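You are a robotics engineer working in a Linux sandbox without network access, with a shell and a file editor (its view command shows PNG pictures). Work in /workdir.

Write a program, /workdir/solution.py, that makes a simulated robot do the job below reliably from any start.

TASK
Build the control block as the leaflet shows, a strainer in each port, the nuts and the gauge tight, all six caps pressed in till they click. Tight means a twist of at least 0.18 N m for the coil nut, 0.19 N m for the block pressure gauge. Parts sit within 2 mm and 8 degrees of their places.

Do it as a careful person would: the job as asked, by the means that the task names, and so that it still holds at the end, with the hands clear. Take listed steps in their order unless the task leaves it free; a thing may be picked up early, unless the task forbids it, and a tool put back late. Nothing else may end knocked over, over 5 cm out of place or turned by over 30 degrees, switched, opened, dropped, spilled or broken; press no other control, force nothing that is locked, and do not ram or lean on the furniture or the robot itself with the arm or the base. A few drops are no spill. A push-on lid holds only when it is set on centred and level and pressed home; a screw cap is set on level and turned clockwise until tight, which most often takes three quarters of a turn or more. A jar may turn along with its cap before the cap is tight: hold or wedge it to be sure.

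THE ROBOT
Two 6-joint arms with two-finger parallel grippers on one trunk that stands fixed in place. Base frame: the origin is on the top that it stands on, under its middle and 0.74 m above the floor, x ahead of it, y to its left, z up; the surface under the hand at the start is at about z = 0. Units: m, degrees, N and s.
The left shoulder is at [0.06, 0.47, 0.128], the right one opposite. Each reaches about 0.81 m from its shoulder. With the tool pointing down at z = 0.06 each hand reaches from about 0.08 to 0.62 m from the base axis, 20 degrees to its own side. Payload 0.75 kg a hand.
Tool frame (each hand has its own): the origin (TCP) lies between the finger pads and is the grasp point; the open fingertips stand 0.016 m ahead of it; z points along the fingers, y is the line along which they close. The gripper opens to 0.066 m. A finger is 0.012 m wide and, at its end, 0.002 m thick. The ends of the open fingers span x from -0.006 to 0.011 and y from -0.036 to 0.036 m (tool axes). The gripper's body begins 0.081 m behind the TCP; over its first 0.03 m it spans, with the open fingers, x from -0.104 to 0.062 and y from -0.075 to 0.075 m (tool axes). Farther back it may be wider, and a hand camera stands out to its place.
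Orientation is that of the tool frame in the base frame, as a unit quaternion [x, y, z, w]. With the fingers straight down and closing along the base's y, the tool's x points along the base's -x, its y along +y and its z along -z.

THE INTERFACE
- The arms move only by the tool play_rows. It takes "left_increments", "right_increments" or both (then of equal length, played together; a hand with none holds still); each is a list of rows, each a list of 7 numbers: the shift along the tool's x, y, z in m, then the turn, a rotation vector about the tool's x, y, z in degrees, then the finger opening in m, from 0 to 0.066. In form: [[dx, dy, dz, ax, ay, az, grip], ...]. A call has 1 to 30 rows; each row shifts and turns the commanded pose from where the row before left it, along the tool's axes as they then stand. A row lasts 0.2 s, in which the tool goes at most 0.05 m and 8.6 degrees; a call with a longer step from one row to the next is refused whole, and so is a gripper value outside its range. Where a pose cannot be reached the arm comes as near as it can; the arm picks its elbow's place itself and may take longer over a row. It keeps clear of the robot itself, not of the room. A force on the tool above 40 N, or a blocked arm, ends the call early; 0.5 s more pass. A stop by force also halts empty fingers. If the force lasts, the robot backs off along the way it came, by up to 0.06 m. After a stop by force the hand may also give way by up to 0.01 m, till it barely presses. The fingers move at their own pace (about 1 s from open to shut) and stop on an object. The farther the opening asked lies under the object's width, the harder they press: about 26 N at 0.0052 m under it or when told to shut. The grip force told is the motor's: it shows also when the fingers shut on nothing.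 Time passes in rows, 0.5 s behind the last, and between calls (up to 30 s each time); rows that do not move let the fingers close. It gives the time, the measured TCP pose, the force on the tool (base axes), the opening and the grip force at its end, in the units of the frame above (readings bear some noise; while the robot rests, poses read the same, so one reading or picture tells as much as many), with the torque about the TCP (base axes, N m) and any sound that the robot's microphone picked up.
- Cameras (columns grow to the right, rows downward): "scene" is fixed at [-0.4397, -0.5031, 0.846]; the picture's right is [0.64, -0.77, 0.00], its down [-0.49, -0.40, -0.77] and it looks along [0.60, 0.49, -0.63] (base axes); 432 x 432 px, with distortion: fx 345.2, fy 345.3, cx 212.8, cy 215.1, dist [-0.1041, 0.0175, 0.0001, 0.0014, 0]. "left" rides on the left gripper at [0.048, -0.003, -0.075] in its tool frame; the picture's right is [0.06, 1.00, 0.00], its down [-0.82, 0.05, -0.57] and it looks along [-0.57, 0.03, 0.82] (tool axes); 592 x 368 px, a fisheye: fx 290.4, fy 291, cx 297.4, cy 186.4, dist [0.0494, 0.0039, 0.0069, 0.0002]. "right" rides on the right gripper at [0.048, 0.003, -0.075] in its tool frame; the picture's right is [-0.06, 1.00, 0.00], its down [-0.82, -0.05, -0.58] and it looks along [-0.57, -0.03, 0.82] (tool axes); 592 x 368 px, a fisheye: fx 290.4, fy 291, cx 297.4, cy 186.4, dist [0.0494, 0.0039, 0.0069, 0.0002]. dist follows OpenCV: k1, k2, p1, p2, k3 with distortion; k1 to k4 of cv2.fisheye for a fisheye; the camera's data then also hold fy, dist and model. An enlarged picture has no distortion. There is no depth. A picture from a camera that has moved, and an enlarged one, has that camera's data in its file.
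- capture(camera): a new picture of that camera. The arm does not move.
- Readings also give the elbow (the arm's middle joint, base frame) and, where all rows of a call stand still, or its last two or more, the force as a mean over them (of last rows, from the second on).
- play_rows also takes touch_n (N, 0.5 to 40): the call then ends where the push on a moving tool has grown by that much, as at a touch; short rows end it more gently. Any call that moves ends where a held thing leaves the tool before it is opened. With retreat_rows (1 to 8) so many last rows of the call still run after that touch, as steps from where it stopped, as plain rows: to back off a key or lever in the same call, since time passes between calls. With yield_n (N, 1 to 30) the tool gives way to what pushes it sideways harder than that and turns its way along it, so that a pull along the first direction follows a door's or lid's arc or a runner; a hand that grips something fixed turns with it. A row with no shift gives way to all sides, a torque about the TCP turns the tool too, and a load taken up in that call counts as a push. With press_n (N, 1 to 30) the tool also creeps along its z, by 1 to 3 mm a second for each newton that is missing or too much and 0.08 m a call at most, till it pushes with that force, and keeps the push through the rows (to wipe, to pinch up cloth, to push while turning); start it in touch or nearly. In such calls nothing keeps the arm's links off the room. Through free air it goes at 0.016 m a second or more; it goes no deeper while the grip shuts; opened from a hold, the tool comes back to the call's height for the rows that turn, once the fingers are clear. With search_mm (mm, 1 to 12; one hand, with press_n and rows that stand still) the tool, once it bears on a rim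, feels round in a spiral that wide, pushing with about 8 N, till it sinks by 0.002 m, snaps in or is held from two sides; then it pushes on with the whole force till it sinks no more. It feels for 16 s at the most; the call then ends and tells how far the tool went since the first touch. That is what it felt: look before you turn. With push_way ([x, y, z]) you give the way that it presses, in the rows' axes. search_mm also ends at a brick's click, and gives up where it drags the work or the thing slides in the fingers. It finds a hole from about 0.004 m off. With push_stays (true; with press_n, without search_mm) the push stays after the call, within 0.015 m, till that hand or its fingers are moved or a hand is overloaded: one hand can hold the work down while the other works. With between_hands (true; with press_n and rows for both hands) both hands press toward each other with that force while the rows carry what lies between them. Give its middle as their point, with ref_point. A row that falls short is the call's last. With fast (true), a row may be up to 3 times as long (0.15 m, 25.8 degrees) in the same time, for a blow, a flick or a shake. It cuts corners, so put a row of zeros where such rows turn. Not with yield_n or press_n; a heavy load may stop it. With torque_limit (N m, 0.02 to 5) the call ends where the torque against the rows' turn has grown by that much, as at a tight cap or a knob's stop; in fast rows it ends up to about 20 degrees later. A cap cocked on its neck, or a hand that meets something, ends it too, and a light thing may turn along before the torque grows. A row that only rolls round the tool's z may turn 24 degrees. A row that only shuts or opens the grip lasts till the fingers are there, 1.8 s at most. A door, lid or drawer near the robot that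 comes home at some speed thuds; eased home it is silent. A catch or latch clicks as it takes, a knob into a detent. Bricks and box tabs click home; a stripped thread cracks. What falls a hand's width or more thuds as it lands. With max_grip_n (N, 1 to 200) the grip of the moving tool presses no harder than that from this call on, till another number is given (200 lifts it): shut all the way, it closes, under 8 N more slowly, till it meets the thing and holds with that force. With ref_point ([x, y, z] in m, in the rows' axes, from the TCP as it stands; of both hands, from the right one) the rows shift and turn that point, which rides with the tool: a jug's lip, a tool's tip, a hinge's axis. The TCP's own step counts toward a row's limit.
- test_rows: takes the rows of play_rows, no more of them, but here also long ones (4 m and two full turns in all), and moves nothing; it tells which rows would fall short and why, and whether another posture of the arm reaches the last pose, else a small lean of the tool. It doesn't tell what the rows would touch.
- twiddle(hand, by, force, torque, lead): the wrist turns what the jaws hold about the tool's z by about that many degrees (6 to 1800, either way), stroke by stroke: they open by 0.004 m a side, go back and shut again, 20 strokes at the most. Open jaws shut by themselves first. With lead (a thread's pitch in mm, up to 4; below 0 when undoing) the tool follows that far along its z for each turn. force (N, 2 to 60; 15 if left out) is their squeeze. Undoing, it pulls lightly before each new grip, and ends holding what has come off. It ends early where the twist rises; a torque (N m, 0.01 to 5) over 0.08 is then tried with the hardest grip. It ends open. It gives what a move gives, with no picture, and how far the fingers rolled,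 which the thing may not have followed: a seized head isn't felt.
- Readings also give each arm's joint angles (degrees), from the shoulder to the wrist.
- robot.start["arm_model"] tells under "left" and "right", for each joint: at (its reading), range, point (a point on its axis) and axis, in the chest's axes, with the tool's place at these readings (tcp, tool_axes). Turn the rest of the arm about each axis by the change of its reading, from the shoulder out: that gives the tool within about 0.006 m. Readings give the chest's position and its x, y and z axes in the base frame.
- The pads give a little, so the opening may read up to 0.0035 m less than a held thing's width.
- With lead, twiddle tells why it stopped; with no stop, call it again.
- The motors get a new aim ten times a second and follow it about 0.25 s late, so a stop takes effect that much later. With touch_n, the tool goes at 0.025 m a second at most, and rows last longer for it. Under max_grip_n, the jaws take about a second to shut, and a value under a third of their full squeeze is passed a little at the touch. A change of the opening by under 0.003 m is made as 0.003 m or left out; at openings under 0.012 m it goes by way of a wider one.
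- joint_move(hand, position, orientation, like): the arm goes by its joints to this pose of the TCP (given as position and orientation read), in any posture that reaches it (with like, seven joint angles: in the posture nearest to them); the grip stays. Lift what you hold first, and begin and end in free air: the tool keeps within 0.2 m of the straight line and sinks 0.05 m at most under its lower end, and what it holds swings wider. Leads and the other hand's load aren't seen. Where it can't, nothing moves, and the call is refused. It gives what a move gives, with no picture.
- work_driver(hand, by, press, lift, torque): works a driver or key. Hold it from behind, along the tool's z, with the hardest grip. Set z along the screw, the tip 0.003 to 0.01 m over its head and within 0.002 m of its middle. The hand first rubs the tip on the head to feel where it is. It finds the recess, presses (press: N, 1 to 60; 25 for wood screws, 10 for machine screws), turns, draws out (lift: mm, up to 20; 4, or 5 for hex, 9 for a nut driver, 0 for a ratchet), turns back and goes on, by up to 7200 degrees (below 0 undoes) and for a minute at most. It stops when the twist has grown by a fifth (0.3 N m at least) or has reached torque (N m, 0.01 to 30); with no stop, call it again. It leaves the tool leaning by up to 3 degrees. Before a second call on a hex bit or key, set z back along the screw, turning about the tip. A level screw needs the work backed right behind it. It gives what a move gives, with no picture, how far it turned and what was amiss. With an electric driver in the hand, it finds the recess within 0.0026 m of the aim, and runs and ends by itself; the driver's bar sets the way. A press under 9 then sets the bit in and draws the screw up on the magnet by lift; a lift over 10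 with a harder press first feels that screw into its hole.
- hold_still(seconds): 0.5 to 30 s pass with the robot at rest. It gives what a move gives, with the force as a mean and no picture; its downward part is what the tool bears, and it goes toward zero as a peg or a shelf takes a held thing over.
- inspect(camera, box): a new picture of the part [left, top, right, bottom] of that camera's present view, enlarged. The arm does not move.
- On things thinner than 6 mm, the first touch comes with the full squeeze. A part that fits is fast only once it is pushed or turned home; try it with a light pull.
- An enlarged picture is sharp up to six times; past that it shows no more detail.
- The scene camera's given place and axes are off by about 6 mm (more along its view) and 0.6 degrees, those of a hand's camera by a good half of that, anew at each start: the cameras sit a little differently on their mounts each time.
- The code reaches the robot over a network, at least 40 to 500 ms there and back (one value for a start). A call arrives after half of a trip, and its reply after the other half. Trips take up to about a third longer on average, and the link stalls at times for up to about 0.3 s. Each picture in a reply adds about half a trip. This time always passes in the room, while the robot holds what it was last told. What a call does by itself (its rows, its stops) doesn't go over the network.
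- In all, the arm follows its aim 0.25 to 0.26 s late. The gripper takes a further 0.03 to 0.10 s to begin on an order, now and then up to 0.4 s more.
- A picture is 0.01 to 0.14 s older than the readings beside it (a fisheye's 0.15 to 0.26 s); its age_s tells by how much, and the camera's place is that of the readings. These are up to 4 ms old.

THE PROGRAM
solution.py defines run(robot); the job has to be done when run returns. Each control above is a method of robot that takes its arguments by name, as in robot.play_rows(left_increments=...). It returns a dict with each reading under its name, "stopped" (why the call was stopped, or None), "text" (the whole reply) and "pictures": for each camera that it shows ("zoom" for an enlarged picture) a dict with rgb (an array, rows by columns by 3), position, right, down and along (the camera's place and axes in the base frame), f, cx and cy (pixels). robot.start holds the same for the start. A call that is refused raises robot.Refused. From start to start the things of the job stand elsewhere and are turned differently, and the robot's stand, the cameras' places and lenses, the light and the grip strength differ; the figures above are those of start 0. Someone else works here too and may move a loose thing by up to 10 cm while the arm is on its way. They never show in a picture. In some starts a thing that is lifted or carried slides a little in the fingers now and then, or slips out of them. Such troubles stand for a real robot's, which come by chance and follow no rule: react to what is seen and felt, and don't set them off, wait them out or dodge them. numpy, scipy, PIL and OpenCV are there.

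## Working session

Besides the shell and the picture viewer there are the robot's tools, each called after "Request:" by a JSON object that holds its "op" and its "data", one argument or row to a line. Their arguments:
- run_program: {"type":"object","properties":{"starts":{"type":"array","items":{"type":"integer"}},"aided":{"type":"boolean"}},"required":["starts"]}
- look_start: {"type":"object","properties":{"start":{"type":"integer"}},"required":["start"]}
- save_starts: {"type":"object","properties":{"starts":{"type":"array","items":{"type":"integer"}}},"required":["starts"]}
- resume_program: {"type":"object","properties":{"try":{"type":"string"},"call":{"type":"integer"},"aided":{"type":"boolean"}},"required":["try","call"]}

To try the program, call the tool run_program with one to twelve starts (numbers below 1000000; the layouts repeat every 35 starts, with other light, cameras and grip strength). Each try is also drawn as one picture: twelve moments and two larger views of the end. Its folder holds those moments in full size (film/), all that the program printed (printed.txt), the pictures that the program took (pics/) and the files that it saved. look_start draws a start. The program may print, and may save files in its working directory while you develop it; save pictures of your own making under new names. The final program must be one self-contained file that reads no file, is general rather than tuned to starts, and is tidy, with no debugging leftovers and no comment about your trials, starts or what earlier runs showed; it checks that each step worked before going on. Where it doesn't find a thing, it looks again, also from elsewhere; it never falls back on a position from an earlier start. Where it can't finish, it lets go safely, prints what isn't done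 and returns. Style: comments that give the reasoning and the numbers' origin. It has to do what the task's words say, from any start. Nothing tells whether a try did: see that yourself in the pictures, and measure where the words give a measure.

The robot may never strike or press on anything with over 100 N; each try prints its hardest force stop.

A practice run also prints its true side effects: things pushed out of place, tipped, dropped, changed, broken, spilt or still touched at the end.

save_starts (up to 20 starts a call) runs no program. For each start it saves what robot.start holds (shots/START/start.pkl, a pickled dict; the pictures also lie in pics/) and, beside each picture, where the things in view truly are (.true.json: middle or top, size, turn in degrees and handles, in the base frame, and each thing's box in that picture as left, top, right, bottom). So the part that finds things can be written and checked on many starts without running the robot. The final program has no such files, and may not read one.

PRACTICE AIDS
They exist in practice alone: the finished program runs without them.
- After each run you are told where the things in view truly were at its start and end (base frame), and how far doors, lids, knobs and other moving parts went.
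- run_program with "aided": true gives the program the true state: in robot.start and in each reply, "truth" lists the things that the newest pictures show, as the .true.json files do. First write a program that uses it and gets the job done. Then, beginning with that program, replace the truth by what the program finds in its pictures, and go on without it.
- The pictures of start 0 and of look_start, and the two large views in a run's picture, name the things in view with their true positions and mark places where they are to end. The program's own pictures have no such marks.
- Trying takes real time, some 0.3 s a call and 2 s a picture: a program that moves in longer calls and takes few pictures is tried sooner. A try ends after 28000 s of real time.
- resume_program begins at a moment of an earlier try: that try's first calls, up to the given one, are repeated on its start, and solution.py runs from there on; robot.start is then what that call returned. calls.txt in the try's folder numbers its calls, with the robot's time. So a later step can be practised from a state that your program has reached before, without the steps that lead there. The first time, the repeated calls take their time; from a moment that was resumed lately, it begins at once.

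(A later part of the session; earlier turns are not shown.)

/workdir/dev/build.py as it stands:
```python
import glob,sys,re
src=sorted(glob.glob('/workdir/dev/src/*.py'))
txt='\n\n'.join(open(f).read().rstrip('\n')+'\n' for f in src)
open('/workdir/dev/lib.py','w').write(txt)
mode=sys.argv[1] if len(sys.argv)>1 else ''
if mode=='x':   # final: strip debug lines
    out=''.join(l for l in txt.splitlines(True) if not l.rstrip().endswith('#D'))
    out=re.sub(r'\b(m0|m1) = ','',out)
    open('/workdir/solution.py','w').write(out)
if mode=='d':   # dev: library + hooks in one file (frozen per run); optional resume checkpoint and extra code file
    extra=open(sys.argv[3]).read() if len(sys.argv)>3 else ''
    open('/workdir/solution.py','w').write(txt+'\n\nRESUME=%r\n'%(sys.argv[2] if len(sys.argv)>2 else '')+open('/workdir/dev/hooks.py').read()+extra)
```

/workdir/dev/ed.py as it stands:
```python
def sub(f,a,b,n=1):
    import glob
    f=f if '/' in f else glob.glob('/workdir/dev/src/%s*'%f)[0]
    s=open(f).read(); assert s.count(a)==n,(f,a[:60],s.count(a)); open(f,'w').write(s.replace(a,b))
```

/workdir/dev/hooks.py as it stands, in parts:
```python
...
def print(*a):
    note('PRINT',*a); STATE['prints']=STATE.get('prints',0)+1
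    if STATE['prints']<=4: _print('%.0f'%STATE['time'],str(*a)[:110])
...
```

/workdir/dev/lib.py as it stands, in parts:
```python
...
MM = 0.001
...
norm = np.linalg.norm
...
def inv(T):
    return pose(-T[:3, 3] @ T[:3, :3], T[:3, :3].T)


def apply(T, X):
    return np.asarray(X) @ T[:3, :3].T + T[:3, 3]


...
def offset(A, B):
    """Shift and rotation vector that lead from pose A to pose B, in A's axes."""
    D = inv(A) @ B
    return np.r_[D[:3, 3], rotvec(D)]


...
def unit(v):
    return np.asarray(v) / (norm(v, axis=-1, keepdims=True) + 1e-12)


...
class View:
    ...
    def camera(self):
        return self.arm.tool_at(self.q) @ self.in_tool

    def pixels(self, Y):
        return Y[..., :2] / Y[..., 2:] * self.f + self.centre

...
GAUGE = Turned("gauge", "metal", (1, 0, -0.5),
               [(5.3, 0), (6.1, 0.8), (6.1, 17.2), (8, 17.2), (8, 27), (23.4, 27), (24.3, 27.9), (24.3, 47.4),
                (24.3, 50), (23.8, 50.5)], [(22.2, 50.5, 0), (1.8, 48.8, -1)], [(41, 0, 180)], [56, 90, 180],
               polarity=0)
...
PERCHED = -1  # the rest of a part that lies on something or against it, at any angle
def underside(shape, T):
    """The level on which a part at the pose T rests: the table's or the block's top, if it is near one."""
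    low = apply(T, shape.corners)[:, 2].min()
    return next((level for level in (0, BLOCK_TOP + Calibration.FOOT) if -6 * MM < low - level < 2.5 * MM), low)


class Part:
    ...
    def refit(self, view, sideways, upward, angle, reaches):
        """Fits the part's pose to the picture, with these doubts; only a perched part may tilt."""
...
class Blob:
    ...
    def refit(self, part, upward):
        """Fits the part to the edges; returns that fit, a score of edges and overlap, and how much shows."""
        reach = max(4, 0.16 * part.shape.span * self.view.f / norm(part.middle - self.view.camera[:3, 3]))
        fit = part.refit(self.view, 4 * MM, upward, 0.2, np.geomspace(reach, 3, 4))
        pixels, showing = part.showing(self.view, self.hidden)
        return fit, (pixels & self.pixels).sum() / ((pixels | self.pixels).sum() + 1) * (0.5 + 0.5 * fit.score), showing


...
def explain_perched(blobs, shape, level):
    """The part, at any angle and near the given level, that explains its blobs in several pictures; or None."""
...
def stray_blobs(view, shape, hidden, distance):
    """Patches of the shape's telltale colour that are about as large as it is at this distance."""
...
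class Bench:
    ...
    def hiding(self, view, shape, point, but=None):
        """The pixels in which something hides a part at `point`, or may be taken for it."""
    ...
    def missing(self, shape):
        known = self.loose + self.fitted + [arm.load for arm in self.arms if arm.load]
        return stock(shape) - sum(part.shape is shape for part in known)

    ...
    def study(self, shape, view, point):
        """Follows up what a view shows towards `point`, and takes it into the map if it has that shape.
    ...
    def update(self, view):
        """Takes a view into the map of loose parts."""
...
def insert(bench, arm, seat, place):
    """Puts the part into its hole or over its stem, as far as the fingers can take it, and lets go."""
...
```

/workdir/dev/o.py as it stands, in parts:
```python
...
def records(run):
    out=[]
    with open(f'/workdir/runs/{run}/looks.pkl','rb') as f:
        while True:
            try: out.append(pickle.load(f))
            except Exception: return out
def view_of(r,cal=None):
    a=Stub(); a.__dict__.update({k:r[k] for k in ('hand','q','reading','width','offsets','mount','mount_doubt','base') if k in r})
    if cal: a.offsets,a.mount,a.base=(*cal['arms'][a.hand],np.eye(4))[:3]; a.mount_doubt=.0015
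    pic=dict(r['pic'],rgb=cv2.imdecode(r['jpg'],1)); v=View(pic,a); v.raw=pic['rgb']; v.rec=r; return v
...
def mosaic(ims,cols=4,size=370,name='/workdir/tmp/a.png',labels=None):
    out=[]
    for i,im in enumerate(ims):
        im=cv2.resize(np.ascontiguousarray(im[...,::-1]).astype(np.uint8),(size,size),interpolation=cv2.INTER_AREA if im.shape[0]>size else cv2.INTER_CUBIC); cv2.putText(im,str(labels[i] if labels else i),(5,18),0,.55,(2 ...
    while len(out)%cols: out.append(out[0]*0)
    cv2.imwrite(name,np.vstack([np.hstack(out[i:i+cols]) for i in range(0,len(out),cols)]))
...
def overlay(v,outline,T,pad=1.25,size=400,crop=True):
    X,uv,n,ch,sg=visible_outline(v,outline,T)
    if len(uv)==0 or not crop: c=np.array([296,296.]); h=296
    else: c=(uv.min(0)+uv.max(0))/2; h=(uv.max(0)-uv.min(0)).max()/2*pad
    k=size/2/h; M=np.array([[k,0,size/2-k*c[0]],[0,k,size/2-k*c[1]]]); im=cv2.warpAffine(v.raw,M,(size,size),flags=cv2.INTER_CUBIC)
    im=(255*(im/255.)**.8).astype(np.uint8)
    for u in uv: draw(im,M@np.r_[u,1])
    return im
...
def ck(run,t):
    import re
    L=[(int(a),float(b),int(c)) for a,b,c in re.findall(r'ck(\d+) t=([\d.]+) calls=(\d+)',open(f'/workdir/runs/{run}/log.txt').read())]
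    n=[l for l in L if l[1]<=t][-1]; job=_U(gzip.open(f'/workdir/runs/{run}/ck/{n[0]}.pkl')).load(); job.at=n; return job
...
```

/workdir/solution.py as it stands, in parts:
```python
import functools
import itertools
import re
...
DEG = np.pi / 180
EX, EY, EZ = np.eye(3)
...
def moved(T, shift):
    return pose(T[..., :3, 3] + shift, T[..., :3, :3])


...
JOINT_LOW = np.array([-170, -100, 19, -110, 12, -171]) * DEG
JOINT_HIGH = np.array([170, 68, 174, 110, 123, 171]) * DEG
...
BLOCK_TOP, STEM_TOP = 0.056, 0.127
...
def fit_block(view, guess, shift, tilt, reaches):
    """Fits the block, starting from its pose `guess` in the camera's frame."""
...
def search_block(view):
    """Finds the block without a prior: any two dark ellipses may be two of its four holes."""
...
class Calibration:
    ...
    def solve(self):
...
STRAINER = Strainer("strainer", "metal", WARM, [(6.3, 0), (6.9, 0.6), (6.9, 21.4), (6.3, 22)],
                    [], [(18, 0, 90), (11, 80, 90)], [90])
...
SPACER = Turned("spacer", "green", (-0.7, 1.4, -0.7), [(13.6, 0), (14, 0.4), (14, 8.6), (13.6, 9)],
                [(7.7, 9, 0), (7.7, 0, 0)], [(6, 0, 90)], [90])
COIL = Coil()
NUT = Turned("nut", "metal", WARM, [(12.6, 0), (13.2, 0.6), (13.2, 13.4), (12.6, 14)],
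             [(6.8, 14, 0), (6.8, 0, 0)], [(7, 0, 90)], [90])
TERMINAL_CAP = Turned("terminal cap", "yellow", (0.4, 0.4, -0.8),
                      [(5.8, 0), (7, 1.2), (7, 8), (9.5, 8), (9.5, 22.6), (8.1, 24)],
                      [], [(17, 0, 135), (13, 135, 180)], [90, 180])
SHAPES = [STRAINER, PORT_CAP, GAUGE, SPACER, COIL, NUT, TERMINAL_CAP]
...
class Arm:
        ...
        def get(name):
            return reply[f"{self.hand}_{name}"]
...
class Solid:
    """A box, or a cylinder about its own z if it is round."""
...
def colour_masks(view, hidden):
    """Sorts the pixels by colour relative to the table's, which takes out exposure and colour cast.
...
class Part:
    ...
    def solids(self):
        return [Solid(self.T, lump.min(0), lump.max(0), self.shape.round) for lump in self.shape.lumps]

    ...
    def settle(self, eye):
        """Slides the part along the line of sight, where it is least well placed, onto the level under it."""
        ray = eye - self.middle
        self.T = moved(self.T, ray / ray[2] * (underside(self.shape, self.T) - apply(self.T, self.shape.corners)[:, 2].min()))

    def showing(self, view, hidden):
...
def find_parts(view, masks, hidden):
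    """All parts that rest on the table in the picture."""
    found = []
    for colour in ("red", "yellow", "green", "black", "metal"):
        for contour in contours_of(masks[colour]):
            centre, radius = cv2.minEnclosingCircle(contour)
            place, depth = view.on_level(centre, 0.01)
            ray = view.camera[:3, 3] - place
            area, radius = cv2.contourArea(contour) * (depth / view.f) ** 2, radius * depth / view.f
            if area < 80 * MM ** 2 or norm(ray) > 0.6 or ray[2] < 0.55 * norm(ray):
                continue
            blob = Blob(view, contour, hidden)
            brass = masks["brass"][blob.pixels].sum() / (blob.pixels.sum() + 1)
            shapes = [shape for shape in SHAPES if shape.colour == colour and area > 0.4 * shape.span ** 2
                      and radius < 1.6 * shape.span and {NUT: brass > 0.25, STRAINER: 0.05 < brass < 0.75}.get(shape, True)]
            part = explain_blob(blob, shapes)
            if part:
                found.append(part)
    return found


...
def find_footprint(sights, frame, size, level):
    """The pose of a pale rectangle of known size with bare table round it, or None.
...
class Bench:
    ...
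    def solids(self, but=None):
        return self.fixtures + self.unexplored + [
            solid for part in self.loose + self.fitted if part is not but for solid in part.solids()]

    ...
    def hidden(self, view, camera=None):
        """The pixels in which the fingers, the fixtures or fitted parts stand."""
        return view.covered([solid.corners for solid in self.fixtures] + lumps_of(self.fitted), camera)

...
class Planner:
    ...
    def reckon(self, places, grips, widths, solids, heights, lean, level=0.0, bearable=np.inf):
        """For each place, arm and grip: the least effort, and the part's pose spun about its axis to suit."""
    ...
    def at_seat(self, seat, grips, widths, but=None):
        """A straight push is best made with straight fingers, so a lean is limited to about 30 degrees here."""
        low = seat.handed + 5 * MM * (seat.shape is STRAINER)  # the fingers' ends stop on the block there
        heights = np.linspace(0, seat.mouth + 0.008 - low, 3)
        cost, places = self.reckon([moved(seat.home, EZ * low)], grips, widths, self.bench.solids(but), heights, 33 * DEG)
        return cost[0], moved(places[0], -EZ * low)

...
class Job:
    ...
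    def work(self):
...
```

```bash
cd /workdir; grep -v -e REFUSED -e "out of reach" -e " aim" runs/029_start84/log.txt | tail -70 | cut -c1-190; cat dev/t30.py; cat dev/t35.py
```

```text
 484 PICK gauge 0 right [406.4 -197.7 18.7] rest1 lean38 w49 e5
 489 confirm#75 54/0.36 [-1.2 -1.1 -4.2 -0.0 -0.0 0.0] 
 489 PRINT gauge: the gauge is not as it was seen before
     ck23 t=489.4 calls=292
     ck24 t=492.9 calls=294

 493 PICK gauge 0 right [413.4 -197.8 18.7] rest1 lean38 w49 e5
 498 confirm#77 32/0.19 [-1.1 0.7 -3.5 0.0 -0.0 -4.8] 
 498 PRINT gauge: the gauge is not as it was seen before
     ck25 t=498.1 calls=296
     ck26 t=502.0 calls=298

 502 PICK gauge 0 right [405.4 -198.4 18.7] rest1 lean29 w49 e5
 507 confirm#79 38/0.26 [0.8 -2.0 -0.0 0.0 0.0 -1.0] 
 507 PRINT gauge: the gauge is not as it was seen before
     ck27 t=506.9 calls=300
     ck28 t=510.5 calls=302

 510 PICK gauge 0 right [413.7 -214.9 25.2] rest0 lean0 w49 e0
 513 confirm#81 27/0.18 [-5.3 1.5 -4.8 -0.0 -0.0 0.0] 
 513 PRINT gauge: the gauge is not as it was seen before
     ck29 t=513.2 calls=304
     ck30 t=516.4 calls=306

 516 PICK gauge 0 right [405.4 -198.6 18.7] rest1 lean29 w49 e6
 524 confirm#83 30/0.19 [0.8 0.3 0.8 -0.0 -0.0 1.3] 
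 524 PRINT gauge: the gauge is not as it was seen before
     ck31 t=524.4 calls=308
     ck32 t=527.5 calls=310

 528 PICK gauge 0 right [414.7 -206.5 25.2] rest3 lean40 w49 e24
 533 confirm#85 48/0.30 [-0.2 1.2 5.9 0.0 0.0 -0.0] 
 533 PRINT gauge: the gauge is not as it was seen before
     ck33 t=532.6 calls=312
     ck34 t=535.9 calls=314

 536 PICK gauge 0 right [409.7 -208.8 25.2] rest0 lean0 w49 e0
 542 confirm#87 57/0.36 [3.8 -3.7 -3.6 -0.0 0.0 0.0] 
 542 PRINT gauge: the gauge is not as it was seen before
     ck35 t=542.2 calls=316
     ck36 t=545.6 calls=318

 546 PICK gauge 0 right [416.3 -199.1 18.7] rest1 lean38 w49 e5
 551 confirm#89 29/0.22 [-2.9 1.4 -3.0 -0.0 0.0 -0.3] 
 551 PRINT gauge: the gauge is not as it was seen before
     ck37 t=550.8 calls=320
     ck38 t=555.1 calls=322

 555 PICK gauge 0 right [405.9 -200.0 18.7] rest1 lean47 w49 e6
 564 confirm#91 50/0.33 [0.3 2.0 -4.0 -0.0 -0.0 -0.8] 
 564 PRINT gauge: the gauge is not as it was seen before
     ck39 t=563.5 calls=324
     ck40 t=567.6 calls=326

 568 PICK gauge 0 right [416.8 -205.6 25.2] rest3 lean20 w49 e27
 572 confirm#93 46/0.24 [-3.1 0.6 3.0 -0.0 -0.0 -0.0] 
 572 PRINT gauge: the gauge is not as it was seen before
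     ck41 t=572.0 calls=328
     ck42 t=575.2 calls=330

 575 PICK gauge 0 right [409.8 -209.4 25.2] rest0 lean0 w49 e0
 580 confirm#95 15/0.10 [-1.4 5.6 -0.7 -0.0 0.0 0.0] 
 580 PRINT gauge: the gauge is not as it was seen before
     ck43 t=579.5 calls=332
 584 PRINT not done: 1 of 1 gauge(s)
 584 PRINT not done: 3 of 3 spacer(s)
 584 PRINT not done: 3 of 3 coil(s)
 584 PRINT not done: 3 of 3 nut(s)
 584 PRINT not done: 3 of 3 terminal cap(s)
from o import *
import o
ims=[];lab=[]
for arg in sys.argv[1:]:
    run,idx=arg.split(':'); R=records(run); F={}
    with open(f'/workdir/runs/{run}/fits.pkl','rb') as f:
        while True:
            try: i,tag,name,T=pickle.load(f); F[i]=(tag,name,T)
            except Exception: break
    for i in idx.split(','):
        i=int(i) if i[0]!='t' else max(k for k,r in enumerate(R) if r['time']<=float(i[1:])+.6)
        v=view_of(R[i]); lab.append('%s #%d'%(run[9:],i))
        ims.append(overlay(v,o._shape(F[i][1]).outline,F[i][2],crop=False,size=592) if i in F else v.raw)
mosaic(ims,cols=min(5,len(ims)),size=300,labels=lab)
from t34 import *
from multiprocessing import Pool
def one(ev):
    b,shape,point,V,tr=setup(ev)
    if tr is None or norm(np.array(tr['centre'])-point)>.09: return None
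    c=np.array(tr['centre']); blobs=[]
    for v in V:
        v.hidden=b.hiding(v,shape,c); seen=apply(inv(v.camera),c)
        off={bl:norm(bl.centre-v.pixels(seen))*seen[2]/v.f for bl in stray_blobs(v,shape,v.hidden,seen[2])}
        blobs+=sorted((bl for bl in off if off[bl]<shape.span+.005),key=off.get)[:1]
    p=len(blobs)>1 and explain_perched(blobs,shape,c[2])
    return '%s %4d %-12s n%d truth %s tilt %3d '%(ev[0][9:],ev[4],shape.name,len(blobs),np.round(c*1e3),tr['tilt'])+('w%.2f err %s tilt %.0f'%(p.weight,np.round((p.middle-c)*1e3,1),angle_between(p.T[:3,2],EZ)/DEG) if p else 'none')
if __name__=='__main__':
    lib.note=lambda *a,**k:None
    print('\n'.join(r for r in Pool(2).map(one,[e for e in events() if e[2] in ('coil','spacer','terminal cap','port cap') or e[4]%3==0],chunksize=6) if r))
```

```bash
cd /workdir; grep -v -e REFUSED -e "out of reach" runs/029_start84/log.txt | sed -n '/DROP gauge/,/confirm#75/p' | cut -c1-170 | head -50
cat > dev/t46.py <<'E'
from o import *
import o
lib.note=lambda *a,**k:None
R=records('029_start84'); job=ck('029_start84',490); b=job.bench
b.loose=[p for p in b.loose if p.shape is not GAUGE]
V=[view_of(r) for r in R[69:96]]
c=np.array([.410,-.203,.025])
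print([(i+69,v.rec['by'][:6],np.round(unit(v.camera[:3,3]-c),1).tolist()) for i,v in enumerate(V)])
tr=[t for t in V[-1].rec['truth'] or [] if 'gauge' in t['name']]; print(tr)
ims=[]
for v in V[::3]:
    v.hidden=b.hiding(v,GAUGE,c); im=v.raw.copy(); im[v.hidden>0]=im[v.hidden>0]*.6
    seen=apply(inv(v.camera),c)
    for bl in stray_blobs(v,GAUGE,v.hidden,seen[2]): cv2.drawContours(im,cv2.findContours(np.uint8(bl.pixels),0,1)[0],-1,(255,0,255),2)
    ims.append(im)
mosaic(ims,cols=5,size=300,labels=list(range(69,96,3)))
E
cd dev; python3 t46.py | cut -c1-1500
```

```text
 437 DROP gauge [506.9 -268.1 123.0]
 437 PRINT gauge: dropped on purpose
     ck15 t=439.8 calls=263
     ck16 t=442.6 calls=265

 443 PICK gauge 0 right [507.2 -267.6 25.3] rest0 lean0 w49 e0
 447 confirm#68 221/0.94 [-1.5 0.2 -0.7 -0.0 0.0 0.0] new
 453 grasp [-0.4 0.8 -0.3] 1 [0.3 -0.1 0.2] 1 w47.9/48.6
 456 exam#69 208/0.88 [-0.2 0.5 -0.1 0.4 0.1 -0.0] n0

 456 TO seat [349.8 -77.4] lean0

 460 DROP gauge [474.8 -205.8 115.2]
 460 PRINT gauge: dropped on purpose
     ck17 t=462.8 calls=280
     ck18 t=465.2 calls=282

 465 PICK gauge 0 right [412.3 -214.1 25.2] rest0 lean0 w49 e0
 471 confirm#71 12/0.10 [-1.8 -0.4 0.4 0.0 -0.0 -0.0] 
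 471 PRINT gauge: the gauge is not as it was seen before
     ck19 t=471.1 calls=284
     ck20 t=474.4 calls=286

 474 PICK gauge 0 right [411.6 -203.1 25.2] rest3 lean45 w49 e23
 480 confirm#73 23/0.23 [6.2 -1.5 1.7 0.0 0.0 -0.0] 
 480 PRINT gauge: the gauge is not as it was seen before
     ck21 t=479.5 calls=288
     ck22 t=483.5 calls=290

 484 PICK gauge 0 right [406.4 -197.7 18.7] rest1 lean38 w49 e5
 489 confirm#75 54/0.36 [-1.2 -1.1 -4.2 -0.0 -0.0 0.0] 
[(69, 'examin', [0.3, -0.5, 0.8]), (70, 'scan', [0.1, -0.3, 1.0]), (71, 'pick', [0.3, 0.0, 1.0]), (72, 'scan', [0.2, -0.2, 0.9]), (73, 'pick', [0.8, -0.2, 0.5]), (74, 'scan', [0.3, -0.2, 1.0]), (75, 'pick', [0.4, -0.6, 0.7]), (76, 'scan', [0.1, -0.3, 0.9]), (77, 'pick', [-0.1, -0.7, 0.7]), (78, 'scan', [0.1, -0.3, 0.9]), (79, 'pick', [0.4, -0.5, 0.8]), (80, 'scan', [0.1, -0.3, 0.9]), (81, 'pick', [-0.1, -0.3, 0.9]), (82, 'scan', [0.1, -0.3, 0.9]), (83, 'pick', [0.2, 0.1, 1.0]), (84, 'scan', [0.1, -0.0, 1.0]), (85, 'pick', [0.2, -0.0, 1.0]), (86, 'scan', [-0.0, -0.1, 1.0]), (87, 'pick', [0.2, -0.3, 0.9]), (88, 'scan', [0.1, -0.3, 0.9]), (89, 'pick', [-0.3, -0.7, 0.7]), (90, 'scan', [0.1, -0.3, 0.9]), (91, 'pick', [0.3, -0.2, 0.9]), (92, 'scan', [-0.0, -0.1, 1.0]), (93, 'pick', [-0.0, 0.0, 1.0]), (94, 'scan', [-0.0, -0.2, 1.0]), (95, 'pick', [-0.1, 0.2, 1.0])]
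[]
```

View /workdir/tmp/a.png

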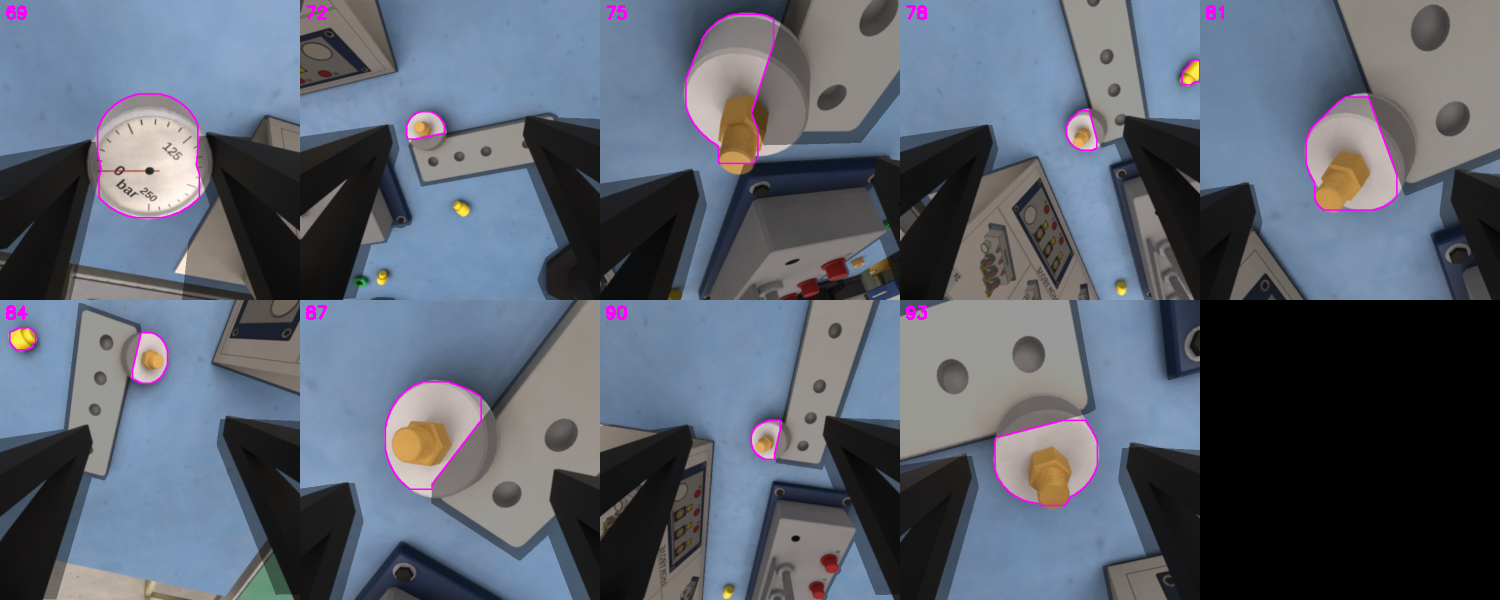

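```bash
cd /workdir; cat > dev/t47.py <<'E'
from o import *
import o
lib.note=lambda *a,**k:None
R=records('029_start84'); job=ck('029_start84',490); b=job.bench
b.loose=[p for p in b.loose if p.shape is not GAUGE]
c=np.array([.410,-.203,.025]); ims=[]
for idx in ((75,81,93),(71,77,83),(79,89,95),(87,91,85),(81,93)):
    V=[view_of(R[i]) for i in idx]; blobs=[]
    for v in V:
        v.hidden=b.hiding(v,GAUGE,c); seen=apply(inv(v.camera),c)
        off={bl:norm(bl.centre-v.pixels(seen))*seen[2]/v.f for bl in stray_blobs(v,GAUGE,v.hidden,seen[2])}
        blobs+=sorted(off,key=off.get)[:1]
    t=time.time(); p=explain_perched(blobs,GAUGE,c[2])
    print(idx,len(blobs),p and (round(p.weight,2),p.middle*1e3,p.T[:3,2]),round(time.time()-t,1))
    if p:
        v=view_of(R[87]); v.hidden=b.hiding(v,GAUGE,c); T=p.T
        fit=p.refit(v,3*MM,2*MM,.1,(24,14,8,4,3)); print('  confirm',fit.count,round(fit.share,2),offset(T,p.T)*[1e3,1e3,1e3,57,57,57])
        v.hidden=v.fingers; ims.append(overlay(v,GAUGE.outline,fit.T))
mosaic(ims,cols=5,size=300)
E
cd dev; python3 t47.py | cut -c1-300
```

```text
(75, 81, 93) 3 (np.float64(0.75), array([ 416.69, -205.73,   32.61]), array([-0.4 , -0.01, -0.92])) 1.5
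  confirm 123 0.6 [ 1.22  0.13  0.35  0.1  -1.61 -0.  ]
(71, 77, 83) 3 (np.float64(0.73), array([ 417.28, -205.52,   32.79]), array([-0.41, -0.02, -0.91])) 1.5
  confirm 123 0.6 [ 0.24 -0.57  0.72 -0.89 -0.02 -0.  ]
(79, 89, 95) 3 (np.float64(0.75), array([ 416.59, -205.58,   32.67]), array([-0.4 , -0.02, -0.92])) 1.4
  confirm 123 0.6 [ 1.21  0.38  0.37  0.32 -1.31 -0.  ]
(87, 91, 85) 3 (np.float64(0.74), array([ 417.  , -205.04,   32.79]), array([-0.41, -0.  , -0.91])) 1.3
  confirm 126 0.61 [-0.71  0.32  0.66  0.84 -0.26  0.  ]
(81, 93) 2 (np.float64(0.69), array([ 405.83, -205.99,    7.24]), array([0.38, 0.02, 0.93])) 0.9
  confirm 90 0.6 [-1.07 -1.45  1.18 -1.4   2.37 -0.  ]
```

View /workdir/tmp/a.png

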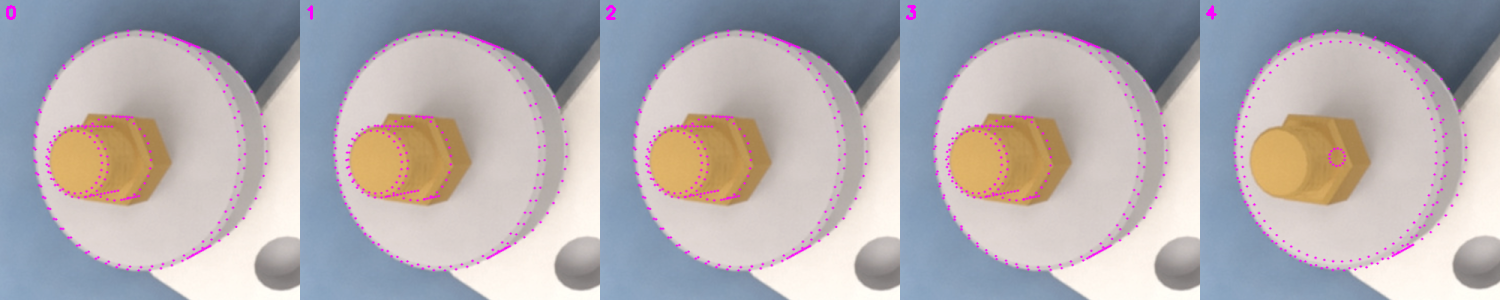

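```bash
cd /workdir; for r in 027 028 029; do echo $r; cat runs/${r}_*/log.txt | grep -E "confirm#" | awk '{for(i=1;i<=NF;i++) if($i ~ /^[0-9]+\/[0-9.]+$/){split($i,a,"/"); n++; if(a[2]<=0.5) f++; else if (a[2]<0.6) g++}} END{print n, "fail", f+0, "marginal", g+0}'; grep -h PRINT runs/${r}_*/log.txt | sed 's/.*PRINT //' | sort | uniq -c | sort -rn | head -12 | cut -c1-150; done
python3 - <<'E'
import sys; sys.path.insert(0,'dev')
from ed import sub
sub('60','''    def study(self, shape, view, point):
        """Follows up what a view shows towards `point`, and takes it into the map if it has that shape.

        Each further view adds a line of sight, so the next one can be aimed at where these cross.
        """''','''    def study(self, shape, view, point, leaning=False):
        """Follows up what a view shows towards `point`, and takes it into the map if it has that shape.

        Each further view adds a line of sight, so the next one can be aimed at where these cross.
        A part that is thought to be `leaning` on something is not explained by a rest on the table.
        """''')
sub('60','''            self.update(view)
            if self.missing(shape) <= 0:
                return
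            view.hidden, eye''','''            if not leaning:
                self.update(view)
                if self.missing(shape) <= 0:
                    return
            view.hidden, eye''')
sub('60','''                self.loose.remove(part)
                break
''','''                self.loose.remove(part)
                if part.rest != PERCHED:  # it has the silhouette of that rest, but not its edges
                    self.study(shape, view, part.middle, leaning=True)
                break
''')
sub('50','''        if part.weight > (best.weight if best else 0.45):
''','''        if part.weight > (best.weight if best else 0.45) and underside(shape, part.T) > -0.01:
''')
E
python3 dev/build.py; cd dev; python3 t47.py | cut -c1-200 | tail -3
```

```text
027
305 fail 1 marginal 1
      7 strainer: the strainer has slid in the fingers
      2 terminal cap: no click was heard
      2 spacer: the spacer is not as it was seen before
      2 spacer: the fingers did not shut on the spacer as they should
      2 coil: the coil has slid in the fingers
      2 coil: stopped in row 5 (left hand): the held thing left the tool; the commanded pose is now the measured one
      1 terminal cap: the terminal cap is not as it was seen before
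      1 terminal cap: stopped in row 4 (left hand): the held thing left the tool; the commanded pose is now the measured one
      1 terminal cap: no room for the hand at the terminal cap
      1 terminal cap: no click was heard, but it sits at home and gives no further
      1 strainer: the strainer is not as it was seen before
      1 strainer: one is nowhere to be seen
028
288 fail 1 marginal 0
      1 terminal cap: the terminal cap is not as it was seen before
      1 strainer: the strainer is not as it was seen before
      1 port cap: the port cap is not as it was seen before
029
355 fail 24 marginal 5
     14 gauge: the gauge is not as it was seen before
     12 coil: dropped on purpose
     11 coil: the coil is not as it was seen before
      8 terminal cap: dropped on purpose
      5 gauge: dropped on purpose
      3 strainer: the strainer is not as it was seen before
      3 strainer: dropped on purpose
      3 port cap: dropped on purpose
      3 coil: the coil cannot be made out in the hand
      2 port cap: the fingers did not shut on the port cap as they should
      2 gauge: the gauge has slid in the fingers
      1 spacer: dropped on purpose
  confirm 126 0.61 [-0.71  0.32  0.66  0.84 -0.26  0.  ]
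(81, 93) 2 (np.float64(0.57), array([ 410.56, -204.72,   31.23]), array([ 0.29, -0.09, -0.95])) 0.9
  confirm 52 0.36 [-0.52 -2.16  1.62  0.46  5.76 -0.02]
```

```bash
cd /workdir; cat > dev/x_gauge.py <<'E'
def experiment(job):
    for shape in (SPACER,COIL,NUT,TERMINAL_CAP):
        for s in job.seats[shape]: s.done=True
    job.work()
E
python3 dev/build.py d /workdir/runs/029_start84/ck/18.pkl dev/x_gauge.py; python3 dev/lint.py solution.py; sed -n 280,284p runs/029_start84/calls.txt | cut -c1-150
```

```text
280 462.8 s play_rows
281 465.2 s play_rows
282 465.3 s inspect
283 471.1 s play_rows
284 471.2 s inspect
```

Request:
{"op": "resume_program", "data": {
  "try": "029_start84",
  "call": 282,
  "aided": true
}}

```text
start 84: the program ran to its end; ended at 728 s after 141 calls; force stops 0; side effects: none; picture: runs/030_start84/film.png
truly, at the start (base frame, m): coil spacer middle [0.12, 0.011, 0.005], turned 141.0 degrees; valve coil middle [0.512, 0.344, 0.022], turned -110.0 degrees; port strainer middle [0.034, -0.097, 0.011], turned 156.0 degrees; coil spacer middle [0.169, 0.219, 0.005], turned 74.0 degrees; valve coil middle [0.341, 0.242, 0.022], turned 82.0 degrees; port strainer middle [0.213, -0.105, 0.011], turned 103.0 degrees; coil spacer middle [0.38, 0.44, 0.005], turned 153.0 degrees; valve coil middle [0.363, 0.342, 0.022], turned -142.0 degrees; port strainer middle [0.209, -0.071, 0.011], turned 9.0 degrees; coil nut middle [0.243, 0.206, 0.007], turned 132.0 degrees; terminal cap middle [0.427, 0.138, 0.01], turned 73.0 degrees; block port cap middle [0.17, 0.1, 0.012], turned 20.0 degrees; coil nut middle [0.285, 0.328, 0.007], turned 67.0 degrees; terminal cap middle [0.268, -0.231, 0.01], turned 35.0 degrees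; block port cap middle [0.102, -0.206, 0.012], turned 16.0 degrees; coil nut middle [0.042, 0.213, 0.007], turned -123.0 degrees
truly, at the end (base frame, m): coil spacer middle [0.12, 0.011, 0.005], turned 141.0 degrees; valve coil middle [0.512, 0.344, 0.022], turned -110.0 degrees; coil spacer middle [0.169, 0.219, 0.005], turned 74.0 degrees; valve coil middle [0.341, 0.242, 0.022], turned 82.0 degrees; port strainer middle [0.284, -0.047, 0.036], turned 164.0 degrees; coil spacer middle [0.38, 0.44, 0.005], turned 153.0 degrees; valve coil middle [0.363, 0.342, 0.022], turned -142.0 degrees; port strainer middle [0.284, 0.082, 0.036], turned 9.0 degrees; coil nut middle [0.243, 0.206, 0.007], turned 132.0 degrees; terminal cap middle [0.427, 0.138, 0.01], turned 73.0 degrees; block port cap middle [0.284, 0.082, 0.061], turned 61.0 degrees; coil nut middle [0.285, 0.328, 0.007], turned 67.0 degrees; terminal cap middle [0.268, -0.231, 0.01], turned 35.0 degrees; block port cap middle [0.284, -0.048, 0.061], turned 98.0 degrees; coil nut middle [0.042, 0.213, 0.007], turned -123.0 degrees; terminal cap middle [0.131, -0.044, 0.01], turned -25.0 degrees
480 gauge: the gauge is not as it was seen before
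done [3, 3, 1, 3, 3, 3, 3] setbacks 1 sim 728 real 253 cpu 16
```

```bash
cd /workdir; python3 dev/build.py x; grep -v -e REFUSED -e "out of reach" runs/030_start84/log.txt | cut -c1-150 | head -70
```

```text
     ck0 t=0.0 calls=0

   0 PICK gauge 0 right [412.3 -214.1 25.2] rest0 lean0 w49 e0
 468 confirm#0 42/0.28 [-3.9 1.3 -6.4 -0.0 0.0 0.0] 
 468 study gauge [408.5 -212.8 18.9]
 474 aim#1 1 [413.7 -209.0 12.1]
 477 aim#2 1 [412.8 -208.3 13.0]
 480 aim#3 1 [412.7 -207.8 13.1]
 480 perched [414.3 -204.0 22.2] 0.89 [416.5 -206.2 32.8] 0.77
 480 PRINT gauge: the gauge is not as it was seen before
     ck1 t=479.9 calls=8

 480 PICK gauge 0 right [416.5 -206.2 32.8] rest-1 lean16 w49 e23
 493 confirm#4 109/0.60 [0.4 0.6 1.2 0.1 -0.5 -0.1] 
 500 grasp [-0.2 0.4 -0.2] 1 [0.8 -0.1 0.3] 1 w47.9/48.6
 502 exam#5 150/0.68 [-0.2 -0.1 0.9 -0.0 0.3 -0.0] n0

 502 TO rest2 [152.1 -157.9] lean50
 511 exam#6 125/0.57 [1.5 0.6 0.2 -0.2 0.7 -0.2] n3
 516 lower [0.8 0.2 1.6] 2 0.5°
 517 rested [-0.4 0.8 0.7 -0.1 -0.6 0.1]
     ck2 t=520.1 calls=29

 520 PICK gauge 0 right [169.9 -138.9 24.3] rest2 lean10 w49 e8
 526 confirm#8 143/0.61 [-1.2 0.7 2.2 -0.0 0.0 0.2] 
 532 grasp [-0.7 -0.1 -0.2] 1 [0.1 0.3 0.1] 1 w47.2/48.6
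 535 exam#9 120/0.54 [-0.9 0.4 -2.4 -0.0 -1.2 0.3] n3

 535 TO rest1 [190.9 -220.0] lean23
 543 exam#10 115/0.51 [-0.1 -0.5 0.5 -0.0 2.1 -0.1] n3
 549 lower [-0.5 0.4 -0.4] 2 0.3°
 550 rested [-1.1 0.5 0.1 0.2 0.2 -0.2]
     ck3 t=552.7 calls=49

 553 PICK gauge 0 right [170.5 -220.5 18.7] rest1 lean26 w49 e2
 562 confirm#12 196/0.84 [-0.8 1.6 2.3 -6.4 0.1 3.1] new
 569 grasp [0.3 -0.5 -0.1] 1 [0.3 -0.4 0.2] 1 w47.9/48.6
 571 exam#13 151/0.79 [0.8 0.3 -3.0 -0.5 2.2 -0.5] n0

 571 TO seat [349.8 -77.4] lean28
 576 exam#14 140/0.74 [-0.8 -0.7 0.4 -0.1 -0.4 -0.1] n0
 584 lower [-0.3 0.8 0.3] 5 0.3°
 586 peck [-1.0 -0.1 -1.6] [0.2 -0.2 -3.6]
 587 down [-0.0 0.6 5.3] -2.7
 590 seat#15 126/0.66 [0.4 0.6 5.5 -0.0 0.0 0.0]
     ck4 t=590.2 calls=78

 590 FINISH gauge
 608 hold [-0.1 -0.2 -0.1] 3 idle0.10 w47.9
 621 stroke 164° 0.14 [0.1 -1.3 -3.3] None
 631 hold [0.0 0.0 0.3] 2 idle0.09 w47.5
 644 stroke 164° 0.13 [0.2 -1.2 -2.3] None
 653 hold [-0.1 0.4 -1.1] 1 idle0.11 w47.9
 667 stroke 164° 0.13 [0.4 -0.9 -2.8] None
 675 hold [-0.3 0.1 -0.4] 1 idle0.15 w47.9
 690 stroke 164° 0.14 [0.0 -1.3 -3.6] None
 699 hold [0.1 -0.3 -1.0] 1 idle0.12 w47.5
 707 stroke -56° -0.06 [0.2 1.8 -2.7] stopped
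 715 hold [-0.3 -0.2 -0.0] 2 idle0.10 w47.2
 717 nip [0.23, 0.32, 0.31] [0.6 0.2 -2.8] 
 724 seat#16 205/0.86 [-0.3 0.0 0.9 0.0 0.0 -0.0]
     ck5 t=723.5 calls=140
```

```bash
cd /workdir; awk 'length>120{print FILENAME": "FNR": "length": "$0}' solution.py; grep -n -i -E "#D|note\(|record\(|checkpoint|truth|trial|run [0-9]|start [0-9]|open\(|pickle" solution.py; python3 -m pyflakes solution.py 2>&1 | head; cat dev/lint.py | head -40
```

```text
solution.py: 658: 130:         self.q = q + np.linalg.solve(1.3 * np.eye(6) + J.T @ J, np.delete(self.angles, 2) * (side, 1, 1, side, 1, side) * DEG - q)
solution.py: 1063: 126:         self.T = moved(self.T, ray / ray[2] * (underside(self.shape, self.T) - apply(self.T, self.shape.corners)[:, 2].min()))
solution.py: 1198: 124:                       and radius < 1.6 * shape.span and {NUT: brass > 0.25, STRAINER: 0.05 < brass < 0.75}.get(shape, True)]
solution.py: 1332: 122:                 fit = search_block(view) or fit_block(view, inv(view.camera) @ self.block, 0.005, 0.02, (14, 10, 6, 3, 2))
solution.py: 1432: 122:             T = find_footprint(((view, colour_masks(view, self.hidden(view))) for view in views), self.block, size, level)
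solution.py: 1454: 124:                 options.append((novelty + 30 * gap - 0.25 * (arm not in self.out) - 0.03 * np.abs(q - arm.q).max(), arm, T))
solution.py: 1477: 126:         self.unexplored.append(Solid(self.block, (-0.02, -0.06, 0), (0.05, 0.12, STEM_TOP + shape.span)))  # it may hang there
solution.py: 1654: 121:     spare = np.minimum(q - JOINT_LOW + np.eye(6)[2] * 4 * DEG, JOINT_HIGH - q).min((0, 2))  # for corrections on the spot
solution.py: 1707: 122:         cost, places = self.reckon([moved(seat.home, EZ * low)], grips, widths, self.bench.solids(but), heights, 33 * DEG)
python3.13: No module named pyflakes
import ast,sys,builtins,symtable
src=open(sys.argv[1]).read(); top=symtable.symtable(src,'x','exec')
G={s.get_name() for s in top.get_symbols() if s.is_assigned() or s.is_imported() or s.is_namespace()}|set(dir(builtins)); used=set()
def walk(t):
    for s in t.get_symbols():
        n=s.get_name()
        if s.is_referenced() and s.is_global(): used.add(n); n in G or print('undefined',n,'in',t.get_name())
        if t.get_type().name=='FUNCTION' and s.is_local() and not s.is_referenced() and n not in('_','self','s','.0') and not any(n in [x.get_name() for x in c.get_symbols()] for c in t.get_children()) and len(sys.argv)>2: print('unused',n,'in',t.get_name())
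    for c in t.get_children(): walk(c)
walk(top)
if len(sys.argv)>2:
    print('unused globals',[n for n in G-set(dir(builtins))-used if n!='run'])
    T=ast.parse(src); attrs={n.attr for n in ast.walk(T) if isinstance(n,ast.Attribute) and isinstance(n.ctx,ast.Load)}
    print('unused methods',[f.name for c in T.body if isinstance(c,ast.ClassDef) for f in c.body if isinstance(f,ast.FunctionDef) and f.name not in attrs and f.name[0]!='_'])
    print('unused attrs',{n.attr for n in ast.walk(T) if isinstance(n,ast.Attribute) and isinstance(n.ctx,ast.Store)}-attrs)
    print('long lines',[i+1 for i,l in enumerate(src.split('\n')) if len(l)>120])
```

View /workdir/start0/pics/000_scene.png

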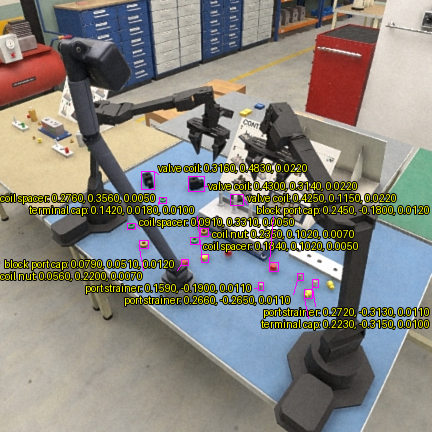

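```bash
cd /workdir; python3 - <<'E'
import sys; sys.path.insert(0,'dev')
from ed import sub
sub('10','''import functools
''','''"""Builds the control block: strainers, port caps, gauge, spacers, coils, nuts and terminal caps, in that order.

The holes leave about half a millimetre of play, while a hand lies some millimetres from its
reading. So each hand first views the block from many sides, which gives the block's place and
that arm's errors, and then maps the table. Each part is measured from close by, measured again
in the fingers, let down into its seat by feel, pressed or screwed home, and checked in a picture.
After any setback the hand backs off, looks anew and plans again.
"""
import functools
''')
sub('30','''        self.q = q + np.linalg.solve(1.3 * np.eye(6) + J.T @ J, np.delete(self.angles, 2) * (side, 1, 1, side, 1, side) * DEG - q)
''','''        told = np.delete(self.angles, 2) * (side, 1, 1, side, 1, side) * DEG
        self.q = q + np.linalg.solve(1.3 * np.eye(6) + J.T @ J, told - q)
''')
sub('50','''        ray = eye - self.middle
        self.T = moved(self.T, ray / ray[2] * (underside(self.shape, self.T) - apply(self.T, self.shape.corners)[:, 2].min()))
''','''        ray, low = eye - self.middle, apply(self.T, self.shape.corners)[:, 2].min()
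        self.T = moved(self.T, ray / ray[2] * (underside(self.shape, self.T) - low))
''')
sub('50','''            shapes = [shape for shape in SHAPES if shape.colour == colour and area > 0.4 * shape.span ** 2
                      and radius < 1.6 * shape.span and {NUT: brass > 0.25, STRAINER: 0.05 < brass < 0.75}.get(shape, True)]
''','''            brass_fits = {NUT: brass > 0.25, STRAINER: 0.05 < brass < 0.75}
            shapes = [shape for shape in SHAPES if shape.colour == colour and brass_fits.get(shape, True)
                      and area > 0.4 * shape.span ** 2 and radius < 1.6 * shape.span]
''')
sub('60','''                fit = search_block(view) or fit_block(view, inv(view.camera) @ self.block, 0.005, 0.02, (14, 10, 6, 3, 2))
''','''                expected = inv(view.camera) @ self.block
                fit = search_block(view) or fit_block(view, expected, 0.005, 0.02, (14, 10, 6, 3, 2))
''')
sub('60','''            T = find_footprint(((view, colour_masks(view, self.hidden(view))) for view in views), self.block, size, level)
''','''            sights = ((view, colour_masks(view, self.hidden(view))) for view in views)
            T = find_footprint(sights, self.block, size, level)
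''')
sub('60','''                options.append((novelty + 30 * gap - 0.25 * (arm not in self.out) - 0.03 * np.abs(q - arm.q).max(), arm, T))
''','''                travel = 0.25 * (arm not in self.out) + 0.03 * np.abs(q - arm.q).max()
                options.append((novelty + 30 * gap - travel, arm, T))
''')
sub('60','''        self.unexplored.append(Solid(self.block, (-0.02, -0.06, 0), (0.05, 0.12, STEM_TOP + shape.span)))  # it may hang there
''','''        # The part may hang on the stems.
        self.unexplored.append(Solid(self.block, (-0.02, -0.06, 0), (0.05, 0.12, STEM_TOP + shape.span)))
''')
sub('70','''    spare = np.minimum(q - JOINT_LOW + np.eye(6)[2] * 4 * DEG, JOINT_HIGH - q).min((0, 2))  # for corrections on the spot
''','''    spare = np.minimum(q - JOINT_LOW + np.eye(6)[2] * 4 * DEG, JOINT_HIGH - q).min((0, 2))  # for small corrections
''')
sub('70','''        heights = np.linspace(0, seat.mouth + 0.008 - low, 3)
        cost, places = self.reckon([moved(seat.home, EZ * low)], grips, widths, self.bench.solids(but), heights, 33 * DEG)
''','''        heights, solids = np.linspace(0, seat.mouth + 0.008 - low, 3), self.bench.solids(but)
        cost, places = self.reckon([moved(seat.home, EZ * low)], grips, widths, solids, heights, 33 * DEG)
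''')
E
python3 dev/build.py x; python3 dev/lint.py solution.py v; python3 -c "import solution" && echo ok; cp -r dev/src dev/src_v7; cp solution.py tmp/solution_v7.py; rm -rf __pycache__
```

```text
unused width in finger_corners
unused grow in finger_corners
unused side in finger_corners
unused hidden in block_outline
unused ring in __init__
unused x in __init__
unused length in __init__
unused width in __init__
unused r in __init__
unused z0 in __init__
unused z1 in __init__
unused stride in steps
unused way in glide
unused width in finger_balls
unused x in finger_balls
unused level in explain_perched
unused middle in explain_perched
unused turns in explain_perched
unused brass_fits in find_parts
unused masks in find_footprint
unused weight in find_footprint
unused at in find_footprint
unused robot in __init__
unused but in solids
unused point in hiding
unused but in hiding
unused q in opening_for
unused level in standing_over
unused lying in relays
unused spots in relays
unused regrips in choose_pick
unused ends in choose_pick
unused onward in choose_pick
unused cost in choose_pick
unused hidden in outline
unused width in upright_arm
unused solids in upright_arm
unused home in lay_out
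unused mouth in lay_out
unused handed in lay_out
unused globals []
unused methods []
unused attrs {'radius'}
long lines []
ok
```

```bash
cd /workdir; python3 - <<'E'
import sys; sys.path.insert(0,'dev')
from ed import sub
sub('25','''        self.radius, self.height = self.profile.max(0)
        r, z = self.profile.T
        self.levels = z + np.arange(len(z)) * 1e-7
''','''        r, z = self.profile.T
        self.height, self.levels = z[-1], z + np.arange(len(z)) * 1e-7
''')
E
grep -n "\.radius" dev/src/*.py; python3 dev/build.py x; python3 dev/lint.py solution.py; python3 -B -c "import solution as s; print([getattr(x,'height',None) for x in s.SHAPES])"; rm -rf dev/src_v7; cp -r dev/src dev/src_v7; cp solution.py tmp/solution_v7.py; md5sum solution.py
```

```text
[np.float64(0.022), np.float64(0.024), np.float64(0.0505), np.float64(0.009000000000000001), None, np.float64(0.014), np.float64(0.024)]
f7e0dd2e7c9aafff6cff796ed6352110  solution.py
```

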